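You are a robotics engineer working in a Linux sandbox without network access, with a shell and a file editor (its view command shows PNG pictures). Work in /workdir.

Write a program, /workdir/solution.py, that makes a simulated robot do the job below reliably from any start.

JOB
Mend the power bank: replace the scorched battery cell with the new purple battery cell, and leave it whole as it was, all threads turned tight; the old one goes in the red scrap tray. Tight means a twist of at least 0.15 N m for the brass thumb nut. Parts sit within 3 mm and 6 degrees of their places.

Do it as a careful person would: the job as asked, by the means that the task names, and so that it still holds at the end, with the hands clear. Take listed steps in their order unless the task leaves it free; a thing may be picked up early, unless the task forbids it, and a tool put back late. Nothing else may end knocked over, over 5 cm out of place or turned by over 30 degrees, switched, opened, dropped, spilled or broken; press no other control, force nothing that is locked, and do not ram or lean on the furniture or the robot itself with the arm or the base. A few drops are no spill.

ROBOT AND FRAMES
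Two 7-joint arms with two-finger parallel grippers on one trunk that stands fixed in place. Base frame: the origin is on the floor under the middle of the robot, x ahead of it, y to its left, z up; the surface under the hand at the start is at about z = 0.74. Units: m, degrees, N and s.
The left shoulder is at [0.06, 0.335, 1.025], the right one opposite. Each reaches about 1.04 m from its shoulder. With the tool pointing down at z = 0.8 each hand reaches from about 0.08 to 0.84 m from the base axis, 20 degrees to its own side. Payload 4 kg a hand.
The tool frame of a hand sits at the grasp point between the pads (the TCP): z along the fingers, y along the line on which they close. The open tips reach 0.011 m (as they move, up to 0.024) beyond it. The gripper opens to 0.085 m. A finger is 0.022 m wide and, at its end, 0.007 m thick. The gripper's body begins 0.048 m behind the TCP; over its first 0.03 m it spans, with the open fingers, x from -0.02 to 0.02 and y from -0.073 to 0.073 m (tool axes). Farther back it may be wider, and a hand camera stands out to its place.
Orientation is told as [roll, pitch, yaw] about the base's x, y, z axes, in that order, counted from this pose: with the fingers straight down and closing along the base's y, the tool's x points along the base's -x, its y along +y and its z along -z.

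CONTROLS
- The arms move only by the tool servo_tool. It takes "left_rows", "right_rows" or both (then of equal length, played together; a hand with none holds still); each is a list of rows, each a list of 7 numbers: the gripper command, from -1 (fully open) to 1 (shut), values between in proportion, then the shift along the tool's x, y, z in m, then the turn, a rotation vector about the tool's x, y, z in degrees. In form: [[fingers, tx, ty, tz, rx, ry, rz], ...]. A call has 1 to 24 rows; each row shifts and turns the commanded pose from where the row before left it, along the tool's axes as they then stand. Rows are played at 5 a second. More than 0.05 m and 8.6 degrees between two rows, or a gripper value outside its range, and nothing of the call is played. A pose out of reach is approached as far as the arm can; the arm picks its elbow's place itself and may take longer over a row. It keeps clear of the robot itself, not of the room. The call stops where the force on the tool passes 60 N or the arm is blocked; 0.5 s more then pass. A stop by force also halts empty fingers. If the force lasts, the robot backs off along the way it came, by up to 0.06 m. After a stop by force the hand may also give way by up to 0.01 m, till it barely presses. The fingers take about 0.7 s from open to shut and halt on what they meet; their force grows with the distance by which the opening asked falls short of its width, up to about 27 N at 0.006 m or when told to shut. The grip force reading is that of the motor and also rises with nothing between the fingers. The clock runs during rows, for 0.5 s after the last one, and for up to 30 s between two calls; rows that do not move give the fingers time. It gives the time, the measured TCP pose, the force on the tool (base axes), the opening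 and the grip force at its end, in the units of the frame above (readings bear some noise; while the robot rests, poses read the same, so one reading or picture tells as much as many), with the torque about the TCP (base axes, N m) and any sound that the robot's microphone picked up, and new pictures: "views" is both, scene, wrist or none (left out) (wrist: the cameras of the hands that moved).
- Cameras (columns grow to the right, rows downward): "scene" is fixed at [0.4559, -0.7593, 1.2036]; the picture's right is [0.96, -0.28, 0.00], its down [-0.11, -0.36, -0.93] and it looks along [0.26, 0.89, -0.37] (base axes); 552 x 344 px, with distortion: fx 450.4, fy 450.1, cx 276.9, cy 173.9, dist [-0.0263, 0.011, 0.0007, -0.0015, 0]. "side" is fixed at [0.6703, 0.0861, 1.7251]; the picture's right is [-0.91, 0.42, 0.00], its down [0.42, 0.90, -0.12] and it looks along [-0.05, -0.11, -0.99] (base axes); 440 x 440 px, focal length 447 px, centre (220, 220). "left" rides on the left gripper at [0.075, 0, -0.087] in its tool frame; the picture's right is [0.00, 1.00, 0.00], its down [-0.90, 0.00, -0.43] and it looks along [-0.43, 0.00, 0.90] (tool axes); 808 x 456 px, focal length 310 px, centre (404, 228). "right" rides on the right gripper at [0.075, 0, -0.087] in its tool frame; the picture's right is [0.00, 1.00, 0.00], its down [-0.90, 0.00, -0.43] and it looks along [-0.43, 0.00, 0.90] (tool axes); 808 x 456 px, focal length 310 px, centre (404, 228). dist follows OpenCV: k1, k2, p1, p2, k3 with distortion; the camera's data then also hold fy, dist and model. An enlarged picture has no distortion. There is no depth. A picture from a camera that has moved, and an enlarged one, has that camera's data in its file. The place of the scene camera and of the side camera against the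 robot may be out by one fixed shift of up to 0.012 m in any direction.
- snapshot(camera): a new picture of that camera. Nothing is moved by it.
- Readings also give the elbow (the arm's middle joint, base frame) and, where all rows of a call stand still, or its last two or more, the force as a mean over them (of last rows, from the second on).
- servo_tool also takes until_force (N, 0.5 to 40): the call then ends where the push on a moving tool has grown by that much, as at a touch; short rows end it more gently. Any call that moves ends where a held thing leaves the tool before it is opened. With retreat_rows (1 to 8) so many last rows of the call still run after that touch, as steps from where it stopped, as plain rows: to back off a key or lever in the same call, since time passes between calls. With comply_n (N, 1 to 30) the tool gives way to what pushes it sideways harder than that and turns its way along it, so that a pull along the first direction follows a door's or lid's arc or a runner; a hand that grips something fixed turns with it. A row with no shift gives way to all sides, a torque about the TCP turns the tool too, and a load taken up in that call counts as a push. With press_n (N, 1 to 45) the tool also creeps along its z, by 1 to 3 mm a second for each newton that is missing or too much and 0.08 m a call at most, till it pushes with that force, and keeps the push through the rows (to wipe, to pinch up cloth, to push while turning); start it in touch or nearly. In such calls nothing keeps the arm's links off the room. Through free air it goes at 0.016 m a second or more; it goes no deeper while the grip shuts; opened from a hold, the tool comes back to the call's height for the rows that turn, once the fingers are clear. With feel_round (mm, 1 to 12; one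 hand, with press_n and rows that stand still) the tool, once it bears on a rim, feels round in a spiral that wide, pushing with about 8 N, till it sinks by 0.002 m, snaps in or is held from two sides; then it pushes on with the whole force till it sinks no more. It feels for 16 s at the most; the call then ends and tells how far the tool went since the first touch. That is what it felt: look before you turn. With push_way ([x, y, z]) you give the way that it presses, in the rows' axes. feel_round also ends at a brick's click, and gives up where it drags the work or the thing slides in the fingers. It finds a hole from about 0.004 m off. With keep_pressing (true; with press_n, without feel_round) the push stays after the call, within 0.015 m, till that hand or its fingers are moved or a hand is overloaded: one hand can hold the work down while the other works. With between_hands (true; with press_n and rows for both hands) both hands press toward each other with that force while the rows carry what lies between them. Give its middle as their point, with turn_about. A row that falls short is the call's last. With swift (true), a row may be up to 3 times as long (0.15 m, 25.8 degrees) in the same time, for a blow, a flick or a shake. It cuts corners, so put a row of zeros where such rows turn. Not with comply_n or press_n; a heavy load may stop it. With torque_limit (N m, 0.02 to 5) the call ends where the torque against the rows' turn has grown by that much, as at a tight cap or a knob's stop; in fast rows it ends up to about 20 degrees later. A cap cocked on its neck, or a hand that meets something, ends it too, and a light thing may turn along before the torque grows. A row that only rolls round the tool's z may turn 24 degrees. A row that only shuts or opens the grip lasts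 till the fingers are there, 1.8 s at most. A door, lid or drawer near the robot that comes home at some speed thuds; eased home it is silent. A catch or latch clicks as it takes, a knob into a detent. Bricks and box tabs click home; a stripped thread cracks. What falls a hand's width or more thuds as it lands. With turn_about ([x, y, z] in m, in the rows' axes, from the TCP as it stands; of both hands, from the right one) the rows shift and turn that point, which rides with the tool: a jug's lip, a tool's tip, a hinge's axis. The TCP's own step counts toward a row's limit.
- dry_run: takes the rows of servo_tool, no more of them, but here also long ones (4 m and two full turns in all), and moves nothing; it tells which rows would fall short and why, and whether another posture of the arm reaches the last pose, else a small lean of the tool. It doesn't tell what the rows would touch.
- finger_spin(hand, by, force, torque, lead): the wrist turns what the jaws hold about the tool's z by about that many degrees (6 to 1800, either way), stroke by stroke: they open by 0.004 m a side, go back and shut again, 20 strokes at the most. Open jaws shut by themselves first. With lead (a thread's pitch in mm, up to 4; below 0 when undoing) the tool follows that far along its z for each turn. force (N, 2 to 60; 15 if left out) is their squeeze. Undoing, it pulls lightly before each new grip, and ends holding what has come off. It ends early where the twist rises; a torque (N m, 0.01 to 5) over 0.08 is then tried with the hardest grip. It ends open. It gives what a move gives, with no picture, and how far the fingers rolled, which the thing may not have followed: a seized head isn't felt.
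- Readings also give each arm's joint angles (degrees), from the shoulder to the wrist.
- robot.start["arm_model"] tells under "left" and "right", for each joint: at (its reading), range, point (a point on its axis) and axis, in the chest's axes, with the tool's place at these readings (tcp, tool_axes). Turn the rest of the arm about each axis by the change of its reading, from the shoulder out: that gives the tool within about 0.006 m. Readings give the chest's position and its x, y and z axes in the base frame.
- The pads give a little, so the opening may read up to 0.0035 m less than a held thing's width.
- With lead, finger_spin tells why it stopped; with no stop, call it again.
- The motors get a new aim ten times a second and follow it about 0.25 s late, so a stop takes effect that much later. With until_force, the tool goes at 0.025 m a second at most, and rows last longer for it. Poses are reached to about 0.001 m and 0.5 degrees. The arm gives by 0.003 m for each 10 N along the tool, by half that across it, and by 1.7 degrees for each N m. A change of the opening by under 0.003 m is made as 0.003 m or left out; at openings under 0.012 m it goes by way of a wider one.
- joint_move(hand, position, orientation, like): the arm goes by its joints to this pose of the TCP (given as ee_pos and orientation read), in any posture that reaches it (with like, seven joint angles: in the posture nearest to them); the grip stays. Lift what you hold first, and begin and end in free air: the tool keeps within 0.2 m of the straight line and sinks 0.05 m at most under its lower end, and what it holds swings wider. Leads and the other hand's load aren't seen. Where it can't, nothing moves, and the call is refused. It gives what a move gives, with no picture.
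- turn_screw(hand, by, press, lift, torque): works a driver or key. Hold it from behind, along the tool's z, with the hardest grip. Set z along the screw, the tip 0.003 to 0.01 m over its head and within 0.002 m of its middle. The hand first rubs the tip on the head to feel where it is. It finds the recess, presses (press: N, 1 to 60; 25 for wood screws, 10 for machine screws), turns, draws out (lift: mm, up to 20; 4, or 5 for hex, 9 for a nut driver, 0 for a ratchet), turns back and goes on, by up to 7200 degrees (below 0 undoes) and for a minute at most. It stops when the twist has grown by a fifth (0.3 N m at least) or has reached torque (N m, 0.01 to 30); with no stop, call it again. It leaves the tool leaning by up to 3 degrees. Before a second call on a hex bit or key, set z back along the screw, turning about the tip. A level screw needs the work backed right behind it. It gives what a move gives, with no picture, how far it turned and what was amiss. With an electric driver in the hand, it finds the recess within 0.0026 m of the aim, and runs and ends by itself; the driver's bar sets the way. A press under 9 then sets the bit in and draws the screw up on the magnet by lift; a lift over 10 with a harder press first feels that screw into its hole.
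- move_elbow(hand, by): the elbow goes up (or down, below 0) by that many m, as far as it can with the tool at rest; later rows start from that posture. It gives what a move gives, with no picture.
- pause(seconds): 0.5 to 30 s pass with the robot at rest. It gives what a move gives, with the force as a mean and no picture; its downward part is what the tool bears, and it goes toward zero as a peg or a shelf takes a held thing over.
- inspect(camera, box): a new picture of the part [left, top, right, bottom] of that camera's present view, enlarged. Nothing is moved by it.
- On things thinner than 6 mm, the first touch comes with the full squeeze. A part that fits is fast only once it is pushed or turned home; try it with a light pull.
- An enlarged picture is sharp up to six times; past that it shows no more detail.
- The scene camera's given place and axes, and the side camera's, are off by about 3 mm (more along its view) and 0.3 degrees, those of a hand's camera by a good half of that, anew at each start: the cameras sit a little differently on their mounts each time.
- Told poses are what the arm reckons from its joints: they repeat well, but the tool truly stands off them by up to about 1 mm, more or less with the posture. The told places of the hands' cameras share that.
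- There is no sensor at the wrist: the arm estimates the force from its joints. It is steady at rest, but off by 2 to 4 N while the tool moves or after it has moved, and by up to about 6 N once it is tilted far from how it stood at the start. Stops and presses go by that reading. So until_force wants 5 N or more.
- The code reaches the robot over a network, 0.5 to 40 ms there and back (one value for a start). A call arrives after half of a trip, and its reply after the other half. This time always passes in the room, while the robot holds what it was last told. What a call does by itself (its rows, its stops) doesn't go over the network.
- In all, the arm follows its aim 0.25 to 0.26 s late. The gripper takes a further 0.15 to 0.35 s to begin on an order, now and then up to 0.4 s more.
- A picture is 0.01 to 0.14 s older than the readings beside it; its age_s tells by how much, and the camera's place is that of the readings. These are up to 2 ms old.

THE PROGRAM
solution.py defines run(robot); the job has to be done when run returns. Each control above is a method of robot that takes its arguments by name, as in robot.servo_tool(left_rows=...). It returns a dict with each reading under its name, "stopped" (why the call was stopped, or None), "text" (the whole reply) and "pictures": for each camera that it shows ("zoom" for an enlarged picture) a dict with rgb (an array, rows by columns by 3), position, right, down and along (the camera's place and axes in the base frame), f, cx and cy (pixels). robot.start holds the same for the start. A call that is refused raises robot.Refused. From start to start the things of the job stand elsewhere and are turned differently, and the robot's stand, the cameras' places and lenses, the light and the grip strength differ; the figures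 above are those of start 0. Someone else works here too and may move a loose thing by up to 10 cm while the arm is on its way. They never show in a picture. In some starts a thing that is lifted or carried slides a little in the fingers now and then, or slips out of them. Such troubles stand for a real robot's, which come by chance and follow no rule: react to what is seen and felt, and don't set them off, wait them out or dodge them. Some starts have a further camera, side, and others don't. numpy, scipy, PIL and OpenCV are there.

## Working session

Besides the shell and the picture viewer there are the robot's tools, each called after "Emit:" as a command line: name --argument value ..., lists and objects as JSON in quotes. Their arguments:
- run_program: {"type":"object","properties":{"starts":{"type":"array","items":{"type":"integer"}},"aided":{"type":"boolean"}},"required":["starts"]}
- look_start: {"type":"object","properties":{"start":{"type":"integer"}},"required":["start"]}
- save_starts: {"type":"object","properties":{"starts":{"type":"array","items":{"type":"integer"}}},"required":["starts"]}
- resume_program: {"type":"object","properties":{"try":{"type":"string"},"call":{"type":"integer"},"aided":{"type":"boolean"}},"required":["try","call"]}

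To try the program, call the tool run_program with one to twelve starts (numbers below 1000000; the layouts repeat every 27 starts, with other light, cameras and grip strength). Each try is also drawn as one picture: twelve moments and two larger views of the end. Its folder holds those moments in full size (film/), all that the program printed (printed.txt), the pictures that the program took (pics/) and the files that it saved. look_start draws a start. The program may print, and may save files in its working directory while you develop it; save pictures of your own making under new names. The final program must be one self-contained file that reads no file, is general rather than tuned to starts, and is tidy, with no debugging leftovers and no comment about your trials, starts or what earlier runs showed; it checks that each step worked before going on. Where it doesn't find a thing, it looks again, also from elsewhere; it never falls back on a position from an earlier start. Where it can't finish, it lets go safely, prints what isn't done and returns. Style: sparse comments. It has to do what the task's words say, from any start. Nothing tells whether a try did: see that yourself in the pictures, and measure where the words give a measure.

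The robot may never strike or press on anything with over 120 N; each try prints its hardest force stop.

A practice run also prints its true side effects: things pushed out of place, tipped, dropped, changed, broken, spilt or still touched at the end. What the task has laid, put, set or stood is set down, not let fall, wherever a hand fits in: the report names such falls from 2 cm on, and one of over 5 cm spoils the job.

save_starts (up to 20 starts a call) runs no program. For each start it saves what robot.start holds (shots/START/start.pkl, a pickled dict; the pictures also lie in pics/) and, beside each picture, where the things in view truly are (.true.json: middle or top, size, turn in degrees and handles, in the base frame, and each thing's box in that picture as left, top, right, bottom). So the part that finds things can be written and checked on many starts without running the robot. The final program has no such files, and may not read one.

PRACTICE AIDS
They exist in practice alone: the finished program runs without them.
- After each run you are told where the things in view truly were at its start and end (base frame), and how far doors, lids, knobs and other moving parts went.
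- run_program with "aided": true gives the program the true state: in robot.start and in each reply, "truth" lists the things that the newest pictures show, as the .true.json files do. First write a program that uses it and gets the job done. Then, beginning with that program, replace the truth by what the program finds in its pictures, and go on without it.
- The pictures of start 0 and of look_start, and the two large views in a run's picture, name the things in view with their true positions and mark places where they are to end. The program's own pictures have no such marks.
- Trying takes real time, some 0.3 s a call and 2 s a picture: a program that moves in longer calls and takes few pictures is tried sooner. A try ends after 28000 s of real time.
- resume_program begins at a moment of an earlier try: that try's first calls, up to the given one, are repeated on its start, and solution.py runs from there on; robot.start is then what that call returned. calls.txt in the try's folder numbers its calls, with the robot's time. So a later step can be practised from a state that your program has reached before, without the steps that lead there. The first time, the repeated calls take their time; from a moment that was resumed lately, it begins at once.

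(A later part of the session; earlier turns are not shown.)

View /tmp/m.png

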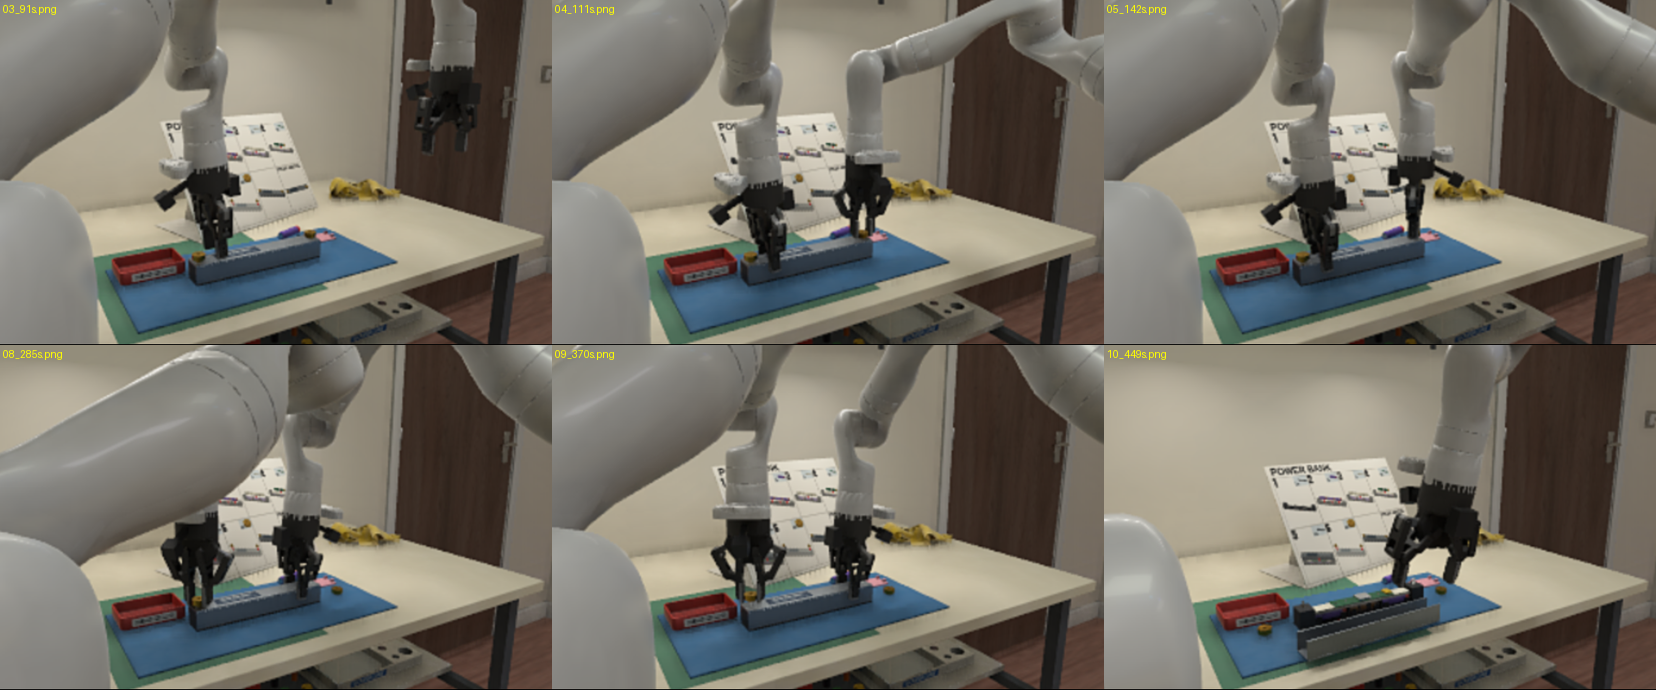

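```bash
cd /workdir && ls && wc -l src/* && cat build.sh probe.sh && cat src/i_rescue.py
```

```text
bb.py
build.sh
dev.py
dev_old.py
e1.py
e2.py
e3.py
ed.py
f.sh
fake.py
falls.py
lg.sh
lib0.py
lib1.py
loc.py
m1.py
m2.py
m3.py
m4.py
m5.py
m6.py
m7.py
m8.py
m9.py
mont.py
mounts.pkl
old
pics
probe.sh
refit_all.py
runs
rv.py
shots
sm.sh
solution.py
src
st.py
start0
stop1.py
summ.py
t1.py
tl.py
tw.py
v1.py
v2.py
x_arm.py
x_drop.py
x_slip.py
   106 src/a_geom.py
   150 src/b_shape.py
   216 src/c_parts.py
   244 src/d_view.py
   195 src/e_hand.py
   137 src/f_things.py
   289 src/g_bench.py
   198 src/h_handling.py
   205 src/i_rescue.py
   338 src/j_job.py
    95 src/z_debug.py
  2173 total
#!/bin/bash
# build.sh [dev [extra.py]]
cd /workdir; cat src/[a-y]_*.py > solution.py
if [ "$1" = dev ]; then cat src/z_debug.py $2 >> solution.py; fi
python -c "import ast;ast.parse(open('solution.py').read())" && wc -l solution.py
#!/bin/bash
# probe.sh extra.py : dev build that can be resumed (no start pictures needed)
cd /workdir; ./build.sh dev $1
python - <<'P'
s=open('/workdir/solution.py').read()
s=s.replace('''        picture = robot.start["pictures"][name]\n''','''        picture = robot.snapshot(camera=name)["pictures"][name]; robot.start.setdefault("pictures", {})[name] = picture\n''')
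open('/workdir/solution.py','w').write(s)
P


# ---------------------------------------------------------------- parts that have fallen

STEEPEST = 62  # degrees that a hand may lean close to the bench
FLAT = 6
SIDE_VIEWS = np.array([(-80, 0, 0), (50, 110, 0), (50, -110, 0)]) * MM


def lean_of(tool):
    return 180 - tilt_of(tool)


def lowest(T, points):
    return apply(T, points)[:, 2].min()


def underside(tool, opening):
    """The height of a hand's lowest point, with a margin for its body."""
    points = hand_points(opening)
    return (apply(tool, points)[:, 2] - 6 * MM * (points[:, 2] < -30 * MM)).min()


class Rescue(Handling):
    def rough_poses(self, part, view, taken):
        """The best match near the last known place for each way of lying, on the mat and on the bank."""
        shape, poses = part.whole, []
        for lie, height in itertools.product(part.lies, (MAT_Z, MAT_Z + 0.03)):
            lie = lie @ pose(-shape.middle())
            T = level(*part.pose[:2, 3], height - lowest(lie, shape.skin()), yaw_of(part.pose))
            poses.append(search(shape, T, view, 140, 90, 3 if part in self.nuts else 4, taken=taken, lie=lie))
        return poses

    def judge(self, part, T, views):
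        """A rough pose made fine, with its score and its rank.

        An underside fits wherever the top does, so more edges in sight rank higher, and overlap ranks lower.
        """
        T, score = climb(part.whole, T, views)
        points = apply(T, np.vstack([part.whole.skin(), part.whole.middle()]))
        score -= 0.02 * max(0, -1.5 - min(self.room(points, part), (points[:, 2].min() - TABLE_Z) / MM))
        return T, score, score + 0.2 * np.log(1 + sum(len(view.edges(part.whole, T)[0]) for view in views))

    def locate(self, part):
        """Find a part near its last known place, however it lies. Returns whether it was found."""
        shape, taken, part.astray = part.whole, self.look_alikes(part), True
        known = [(t.shape, t.pose) for t in self.obstacles()]
        for aside in (0, *SIDE_VIEWS[1:]):
            views = [self.survey(part.pose[:3, 3] + aside)[1].behind(known)]
            poses = self.rough_poses(part, views[0], taken)
            point = apply(max(poses, key=lambda T: agreement(shape, T[None], views[0], 3)[0]), shape.middle())
            for side in SIDE_VIEWS:
                hand = self.nearest_hand(point + side)
                self.travel(hand, self.outlook(hand, point + side, 0.24))
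                hand.open(WIDE_OPEN)
                views.append(hand.look(point, 0.7 * part.span + 70).behind(known))
            T, score, _ = max((self.judge(part, T, views) for T in poses), key=lambda result: result[2])
            if score > part.sure + 0.12:
                T = part.tidy(T)
                if tilt_of(T) > FLAT or not any(self.confirm(part, T @ turn(Z, yaw)) for yaw in (0, 180)):
                    part.pose, part.astray = T, False
                return True
            taken.append(point)
        return False

    def retrieve(self, part):
        if not self.locate(part):
            self.find(part)
            self.locate(part)
            part.astray = False

    def lies_well(self, part):
        flat = tilt_of(part.pose) < FLAT and part.pose[2, 3] < MAT_Z + 3 * MM
        return part.seated or part in self.cells or flat and self.choose_grip(part, part.grips(self.hands))[0] > -3

    def set_right(self, part):
        """See to it that a part lies flat and upright where it can be gripped."""
        for _ in range(6):
            if self.lies_well(part):
                return
            self.start_afresh(self.hands)
            merit, grip = self.choose_grip(part, self.fallen_grips(part))
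            if merit < 0:
                self.drag(part)
            else:
                hand = grip.hand
                hand.open(grip.opening)
                self.travel(hand, part.pose @ grip.tool @ shift(z=-HOVER))
                hand.take(part, self.shut_round(part, grip))
                hand.rise(30, stride=6)
                self.lay(self.turn_over(hand) if lean_of(grip.tool) > 135 and part not in self.nuts else hand)
            self.start_afresh(self.hands)
            self.retrieve(part)
        raise Failed(f"the {part.name} cannot be laid straight")

    def start_afresh(self, hands):
        for hand in hands:
            self.retire(hand)
            self.straighten(hand)

    def drag(self, part):
        """Draw a part out of a tight spot with the shut fingertips."""
        skin = apply(part.pose, part.shape.skin())
        top = pose(apply(part.pose, part.shape.middle()) + min(np.ptp(skin[:, 2]) / 2, 0.012) * Z)
        grip = self.choose_grip(part, [
            Grip(0.05 * abs(lean), hand, inv(part.pose) @ tips_on(top, yaw, lean, 0), 0, 0)
            for hand, yaw, lean in itertools.product(self.hands, range(75, 290, 15), (0, -15, 15, -30, 30))])[1]
        if grip is None:
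            raise Failed(f"the {part.name} is out of reach")
        way = max((turn(Z, angle)[:3, 0] * 0.026 for angle in range(0, 360, 15)),
                  key=lambda way: sum(min(self.room(skin + s * way, part), 16) for s in (0.2, 0.6, 1)))
        hand, tool = grip.hand, part.pose @ grip.tool
        hand.shut()
        self.travel(hand, raised(tool, HOVER))
        hand.lower(raised(tool, -20))
        hand.feel(pose(way) @ raised(hand.aim, -1.5), 25)
        hand.rise(HOVER)

    def best_lie(self, part, grip):
        """The most upright pose (over a floor at 0) in which a part can be let go from a grip."""
        lean, skin = attitude(grip.tool)[1], part.shape.skin()
        for share in np.linspace(0, 1, 31):
            T = pose(axes=Rotation.from_rotvec(-share * lean).as_matrix())
            floor = underside(T @ grip.tool, grip.opening)
            if lean_of(T @ grip.tool) < STEEPEST and floor > lowest(T, skin) - 6 * MM:
                break
        return pose(-min(floor, lowest(T, skin)) * Z) @ T

    def fallen_grips(self, part):
        """Grips that keep off the bench, however the part lies."""
        grips, floor = [], min(MAT_Z, lowest(part.pose, part.shape.skin())) + 1.2 * MM
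        is_nut = part in self.nuts
        slants = [(0, 0)] if is_nut else list(itertools.product(range(-36, 37, 12), (0, -12, 12)))
        for frame, width in part.holds():
            if tilt_of(part.pose @ frame) > STEEPEST + 15 or is_nut and abs((part.pose @ frame)[2, 1]) > 0.27:
                continue
            for (roll, lean), spare in itertools.product(slants, (11, 7)):
                opening = round(width + spare)
                tool = part.pose @ frame @ turn(X, roll) @ DOWN @ turn(Y, lean) @ shift(z=5 - tip_reach(width))
                up = Z - tool[2, 1] * tool[:3, 1]
                lift = max(0, floor - min(underside(tool, opening), underside(tool, round(width))))
                tool = inv(part.pose) @ pose(up * lift / up[2]) @ tool
                x, _, z = apply(inv(tool), part.pinch_z * MM * Z if is_nut else frame[:3, 3]) / MM
                if lean_of(part.pose @ tool) < STEEPEST and abs(x) < 8 and z < tip_reach(width) - 0.5:
                    grip = Grip(0.15 * abs(roll) + 0.05 * abs(lean) + 0.4 * (11 - spare) + 0.3 * lift / MM
                                + 0.2 * abs(x) + 0.02 * lean_of(part.pose @ tool) + 0.02 * abs(frame[1, 3] / MM),
                                None, tool, width, opening)
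                    left = max(0, tilt_of(self.best_lie(part, grip)) - 25) if is_nut else 0
                    grips += [grip._replace(hand=hand, cost=grip.cost + 0.15 * left) for hand in self.hands]
        return grips

    def shut_round(self, part, grip):
        """Grip a part whose pose is known only roughly."""
        hand, tool = grip.hand, part.pose @ grip.tool
        hand.move(tool @ shift(z=-25))
        if hand.feel(tool) and distance(hand.pose, tool) > 4:
            raise Setback(f"something is in the fingers' way at the {part.name}")
        hand.shut()
        if not 0.6 * grip.width - 1 < hand.gap < grip.width + 7:
            raise Setback(f"the fingers missed the {part.name}")
        return grip._replace(width=hand.gap)

    def turn_over(self, giver):
        """Pass a long part to the other hand, which takes it from the opposite side."""
        part, taker = giver.load, giver.other
        self.start_afresh([giver])
        self.travel(giver, tool_pose((0.54, 0.02 * giver.side, 0.92), 180, np.radians(-90 * giver.side) * X))
        opposite = [(frame @ DOWN @ shift(z=5 - tip_reach(width)), width) for frame, width in part.holds()
                    if abs(frame[1, 3] - giver.grip.tool[1, 3]) > 32 * MM]
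        tool, width = max(opposite, key=lambda hold: (part.pose @ hold[0])[0, 0] - abs(hold[0][1, 3])
                          + giver.side * (part.pose @ hold[0])[1, 2])
        grip = Grip(0, taker, tool, width, round(width + 11))
        taker.open(grip.opening + 10)
        taker.move(part.pose @ tool @ shift(z=-80))
        grip = self.shut_round(part, grip)
        giver.open(giver.grip.opening + 10)
        taker.take(part, grip)
        giver.move(giver.aim @ shift(z=-80))
        self.retire(giver)
        taker.move(tool_pose((0.54, 0.1 * taker.side, 0.88), 180))
        return taker

    def lay(self, hand):
        """Let the held part go on a free place, as upright as the hand can hold it."""
        part = hand.load
        lie = self.best_lie(part, hand.grip)
        things, zones = self.surroundings()
        rows = self.places(part, [hand.grip], self.room_map(things), self.room_map(things + zones), lie)
        spots = [self.on_mat(part, row, lie) for row in rows[np.argsort(-rows[:, 0])[:300]]]
        tools = [T @ hand.grip.tool for T in spots]
        tool = next((T for T in tools if self.merit(hand, T, hand.grip.opening, part) > 0), None)
        if tool is None:
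            raise Setback(f"there is no room for the {part.name}")
        self.travel(hand, at_least(raised(tool, 15), self.passing_height(hand, tool, tool)))
        hand.lower(tool)
        hand.open(hand.grip.opening)
        part.astray = True
        hand.move(pose(-0.035 * hand.aim[:3, 2] * (1, 1, 0)) @ raised(hand.aim, 2), stride=8)
        hand.rise(HOVER)

    def put_away(self, hand):
        if tilt_of(self.best_lie(hand.load, hand.grip)) > FLAT:
            self.lay(hand)
        else:
            self.park(hand)
```

```bash
cd /workdir && cat src/j_job.py
```

```text
# ---------------------------------------------------------------- the job

STROKE = 300
ON_CLIPS = 7


class Job(Rescue):
    def get_ready(self):
        for hand in self.hands:
            self.straighten(hand)
        for hand in self.hands:
            for x, y in ((0.7, 0.2), (0.75, 0.1), (0.65, 0.3), (0.75, 0.35)):
                self.travel(hand, tool_pose((x, y * hand.side, 1.0), 180, np.radians(-25) * Y))
                if hand.calibrate():
                    break
        for thing in (self.mat, self.bank, self.tray, self.new_cell):
            self.find(thing)
        self.find(self.cradle, needed=False)

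    def review(self):
        """See where everything is now."""
        self.last_survey = None
        things = [t for t in (self.bank, self.tray, self.cradle, *self.parts) if t.pose is not None and not t.seated]
        fallen = [t for t in things if t in self.parts and (t.astray or tilt_of(t.pose) > FLAT)]
        view = self.survey(self.mat.pose[:3, 3])[1]
        missing = [t for t in things if t not in fallen and self.sight(t, [view]) is None]
        for part in fallen:
            self.retrieve(part)
        for thing in missing:
            if self.sight(thing, [view]) is None:
                self.find(thing, needed=thing is not self.cradle)
        self.spots, self.blocked = {}, []
        for part in fallen + missing:
            if part in self.parts:
                self.set_right(part)

    def recover(self):
        for hand in self.hands:
            if not hand.load:
                self.let_go(hand)
        for hand in self.hands:
            if hand.load:
                self.put_away(hand)
        if self.new_cell.pose is not None:
            self.review()

    # ------------------------------------------------------------ nuts

    def hold_nut(self, nut):
        """One hand steadies the bank by its cover, the other grips the nut."""
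        worker = self.worker_for(nut)
        self.close_on(self.cover, [Grip(0.1 * abs(lean + 5), worker.other,
                                        self.cover.tool(180 - 90 * worker.side, lean, along=-85 * worker.side),
                                        self.cover.width, self.cover.opening) for lean in (0, -5, -10)])
        worker.other.bracing = True
        return self.close_on(nut, nut.grips([worker]))

    def regrip(self, hand, nut, stroke):
        """Take the nut anew, with the wrist wound back for a stroke of twice that many degrees."""
        hand.open(nut.opening)
        hand.twirl(hand.yaw() - hand.easy_yaw - stroke)
        hand.shut()

    def run_nut(self, hand, nut, turns):
        """Turn the nut along the free part of its thread in long strokes, clockwise above 0."""
        way, left = np.sign(turns), 360 * abs(turns)
        while left > 1:
            stroke = min(left, STROKE / 2 + way * (hand.yaw() - hand.easy_yaw))
            hand.twirl(way * stroke, PITCH)
            left -= stroke
            self.regrip(hand, nut, way * (STROKE / 2 if way > 0 else min(STROKE / 2, left)))

    def tighten(self, hand, nut):
        """Turn in small steps till the nut is tight. Returns whether it is.

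        The twist reading is rough, so the main sign is that the fingers ride over the nut's ribs, at 0.2 N m or more.
        """
        twists, ribs = [], 0
        for _ in range(4):
            gaps = []
            for _ in range(STROKE // 8):
                hand.twirl(8, PITCH)
                twists.append(hand.torque)
                if hand.gap > min(gaps, default=hand.gap) + 0.55:
                    ribs, gaps = ribs + 1, []
                gaps.append(hand.gap)
                if ribs == 3 or np.mean(twists[-4:]) > np.mean(twists[:8]) + 0.42:
                    return True
            self.regrip(hand, nut, STROKE / 2)
        return False

    def spin_off(self, hand, nut):
        """Undo the last of the thread. Returns whether the hand is left holding the loose nut."""
        for _ in range(2):
            hand.call("finger_spin", hand=hand.name, by=-720, force=30, lead=-PITCH)
            if abs(hand.gap - nut.width) < 4:
                hand.opening = 0
                return True
            hand.opening = round(hand.gap)
        return False

    def nut_height(self, nut):
        """How high (mm) a nut stands over the cover, felt with the shut fingertips."""
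        hand = self.worker_for(nut)
        tool = tips_on(self.bank.pose @ shift(y=nut.seat[1, 3] / MM, z=NUT_Z + NUT_HEIGHT), hand.yaw(), 0, 0)
        if not hand.other.bracing:
            self.travel(hand, raised(tool, 20))
        hand.move(raised(tool, 20))
        hand.shut()
        height = hand.lower(tool)
        hand.rise(20)
        hand.open(nut.opening)
        return height

    def unscrew(self, nut):
        if not nut.seated:
            return self.take_off(nut)
        if not self.spots:
            self.plan_places()
        thread = THREAD_LENGTH - (0 if nut.untouched else self.nut_height(nut))
        grip = self.hold_nut(nut)
        hand, nut.untouched, nut.binds = grip.hand, False, False
        self.run_nut(hand, nut, min(0, (0.8 if thread > 1 else -0.9) - thread / PITCH))
        if thread > 1 and not self.spin_off(hand, nut) or hand.feel(raised(hand.aim, 14), 12):
            raise Setback("the nut does not come off")
        hand.take(nut, grip)
        self.let_go(hand.other)
        self.park(hand)

    def screw_on(self, nut):
        def seat(height):
            nut.seat = shift(y=nut.seat[1, 3] / MM, z=NUT_Z + height) @ turn(Z, yaw_of(inv(self.bank.pose) @ nut.pose))
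            return self.bank.pose @ nut.seat

        if nut.seated and nut.binds:
            self.unscrew(nut)
        if nut.seated:
            height, margin = self.nut_height(nut), 1.3
            nut.pose = seat(height)
        else:
            height, margin = THREAD_LENGTH, 0.55
            self.leave_seated(self.bring_home(nut, lambda: seat(height))[0])
        hand = self.hold_nut(nut).hand
        self.run_nut(hand, nut, max(0, height / PITCH - margin))
        tight = self.tighten(hand, nut)
        hand.open(nut.opening)
        nut.pose = seat(0)
        nut.binds = abs(self.nut_height(nut)) > 1.8 or not tight
        self.let_go(hand)
        self.let_go(hand.other)
        if nut.binds:
            raise Setback("the nut does not draw down tight")

    # ------------------------------------------------------------ cover, board and retainer

    def take_off(self, part):
        if part.seated and not self.spots:
            self.plan_places()
        skin = apply(inv(self.bank.pose) @ part.pose, part.shape.skin())
        if part.seated or self.bank.outline().gap_to(skin).min() < 12 * MM:
            grips = part.grips(self.hands)
            if part in self.spots:
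                grips = [g for g in grips if g.hand.can_work_at(self.spots[part][0] @ g.tool)] or grips
            was_seated = part.seated
            hand = self.pick(part, grips)
            if was_seated:
                hand.rise(part.travel + 2, stride=5)
            self.park(hand)

    def put_on(self, part):
        if not part.seated:
            hand = self.bring_home(part)[0]
            self.leave_seated(hand)
            self.check_seat(part, hand)

    # ------------------------------------------------------------ cells

    def find_scorched_cell(self):
        hand, view = self.survey(self.bank.pose[:3, 3], 0.2)
        self.expect(self.bank, [view])
        wrapper = np.array([(x, y, CELL_Z + 7) for x in (-4, -2, 2, 4) for y in range(-18, 19, 3)]) * MM
        purple = [view.share("purple", apply(self.bank.pose @ shift(y=slot), wrapper)) for slot in SLOTS]
        if sorted(purple)[1] < 2 * min(purple) + 0.2:
            raise Setback("no cell stands out as scorched")
        slot = SLOTS[np.argmin(purple)]
        self.filled = tuple(s for s in SLOTS if s != slot)
        self.bank.shape = base_shape(self.filled)
        marks = [np.array([(MARK_X, slot + k * MARK_Y + y, MARK_Z) for y in (-1.5, 0, 1.5)]) * MM for k in (-1, 1)]
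        red = [view.share("red", apply(self.bank.pose, mark)) for mark in marks]
        self.old_cell.seat = shift(y=slot, z=CELL_Z)
        self.new_cell.seat = self.old_cell.seat @ turn(Z, 180 * (red[1] > red[0] + 0.5)) @ shift(y=0.1)
        self.old_cell.seated = True
        self.place_bank(self.bank.pose)

    def press_bank(self, hand):
        """Hold the bank down by its rim, with the fingers astride the cell next to the scorched one."""
        def tool():
            rim = self.bank.pose @ shift(y=self.old_cell.seat[1, 3] / MM + 55 * hand.side, z=PLATE_Z)
            return tips_on(rim, 180 - 90 * hand.side, 42, 29)

        hand.open(29)
        self.travel(hand, raised(tool(), HOVER))
        self.expect(self.bank, [hand.look()])
        hand.settle(raised(tool(), 22))
        if hand.lower(tool()) > 4:
            raise Setback("the fingers do not get down to the bank's rim")
        hand.rise(-9, stride=2)
        hand.bracing = True

    def in_slot(self, cell):
        """Whether the clips may have hold of a cell."""
        T = inv(self.bank.pose @ cell.seat) @ cell.pose
        return (np.abs(T[:3, 3]) < (0.005, 0.012, 0.014)).all() and abs(T[1, 1]) > 0.93

    def pull_cell(self, cell):
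        hand = self.right if cell.seat[1, 3] < -0.01 else self.left
        self.retire(hand)
        self.press_bank(hand.other)
        yaw = 180 + 90 * hand.side * np.sign((inv(self.bank.pose) @ cell.pose)[1, 1])
        self.pick(cell, [Grip(0.1 * abs(lean), hand, cell.tool(yaw, lean), cell.width, cell.opening)
                         for lean in (-6, -12, -18)])
        try:
            hand.rise(cell.travel + 3, stride=2.5)
        except Setback:
            hand.open(cell.opening)
            cell.astray = True
            raise
        self.let_go(hand.other)
        self.retire(hand.other)
        return hand

    def place_in_tray(self, hand, held):
        """The best pose for the scorched cell in the tray, or None."""
        cell, best = self.old_cell, (0, None)
        for y, yaw, roll in itertools.product((0, -10, 10, -18, 18), range(0, 360, 15), (0, -7, 7, -14, 14)):
            T = self.tray.pose @ shift(y=y, z=4 + cell.rest_z) @ turn(Z, yaw) @ turn(Y, roll)
            tool = T @ inv(held)
            if hand.can_work_at(tool):
                points = np.vstack([apply(T, cell.shape.skin()), apply(tool, hand_points(cell.opening))])
                gap = self.room(points, cell)
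                merit = min(gap, 8) - 0.1 * abs(roll) - 0.02 * abs(y) - 0.004 * abs(attitude(tool)[0] - 180)
                best = max(best, (merit, T), key=lambda b: b[0])
        return best[1]

    def scrap_cell(self):
        cell = self.old_cell
        if cell.seated or (np.abs((inv(self.tray.pose) @ cell.pose)[:3, 3]) > (0.03, 0.05, 0.02)).any():
            self.carry_to_tray(cell)
        self.parts.remove(cell)

    def carry_to_tray(self, cell):
        grips = [g for g in cell.grips(self.hands, (0, -12, 12)) if self.place_in_tray(g.hand, inv(g.tool)) is not None]
        hand = self.pull_cell(cell) if self.in_slot(cell) else self.pick(cell, grips or cell.awkward_grips(self.hands))
        T = self.place_in_tray(hand, hand.held)
        if T is None:
            self.park(hand, grips)
            raise Setback("the scorched cell needs another grip to reach the tray")
        self.travel(hand, raised(T @ inv(hand.held), 45))
        self.expect(self.tray, [hand.look()])
        T = self.place_in_tray(hand, hand.held)
        if T is None:
            raise Setback("the tray is out of reach")
        self.set_down(hand, T)

    def press_cell(self, hand, tool):
        """Press the cell into its clips with the shut fingertips. Returns whether it is felt to be down."""
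        yaw, lean = attitude(tool)[0] - yaw_of(self.bank.pose), np.degrees(np.arcsin(tool[2, 0]))
        top = tips_on(self.bank.pose @ shift(y=self.new_cell.seat[1, 3] / MM, z=CELL_Z + CELL_RADIUS), yaw, lean, 0)
        hand.move(raised(top, 20))
        hand.shut()
        down = any(hand.lower(top, force) < 2.2 for force in (25, 40))
        hand.rise(HOVER - 10)
        hand.open(self.new_cell.opening)
        return down

    def load_cell(self):
        cell = self.new_cell
        if not cell.seated:
            if self.in_slot(cell):
                self.park(self.pull_cell(cell))
            elif self.on_bank(cell.pose):
                self.park(self.pick(cell, cell.awkward_grips(self.hands)))
            hand, tool = self.bring_home(cell, resting=ON_CLIPS)
            hand.lower(tool, 14)
            self.leave_seated(hand)
            self.check_seat(cell, hand, self.press_cell(hand, tool))

    # ------------------------------------------------------------ the whole

    def steps(self):
        inner = [self.cover, self.board, self.retainer]
        return [("look round", self.get_ready),
                *[("take a nut off", functools.partial(self.unscrew, nut)) for nut in self.nuts],
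                *[(f"take the {p.name} off", functools.partial(self.take_off, p)) for p in inner],
                ("find the scorched cell", self.find_scorched_cell),
                ("put the scorched cell in the tray", self.scrap_cell),
                ("put the new cell in", self.load_cell),
                *[(f"put the {p.name} back", functools.partial(self.put_on, p)) for p in inner[::-1]],
                *[("screw a nut on tight", functools.partial(self.screw_on, nut)) for nut in self.nuts]]

    def attempt(self, step):
        for tried in range(8):
            try:
                if tried:
                    self.recover()
                return step()
            except Setback as setback:
                print("Setback:", setback)
        raise Failed("too many setbacks")

    def stand_back(self):
        """Put down what is held and take the hands away."""
        for hand in sorted(self.hands, key=lambda h: h.load is not None):
            try:
                if hand.load:
                    self.put_away(hand)
            except (Setback, Failed):
                hand.feel(raised(hand.aim, -250))
            self.let_go(hand)
            self.retire(hand)


def run(robot):
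    job = Job(robot)
    steps = job.steps()
    try:
        while steps:
            job.attempt(steps[0][1])
            steps.pop(0)
        print("Done: the new cell is in, the bank is shut tight and the scorched cell lies in the tray.")
    except Failed as reason:
        print(f"Stopped: {reason}. Not done:", "; ".join(name for name, _ in steps))
    try:
        job.stand_back()
    except Setback as setback:
        print("The hands may not be clear:", setback)
```

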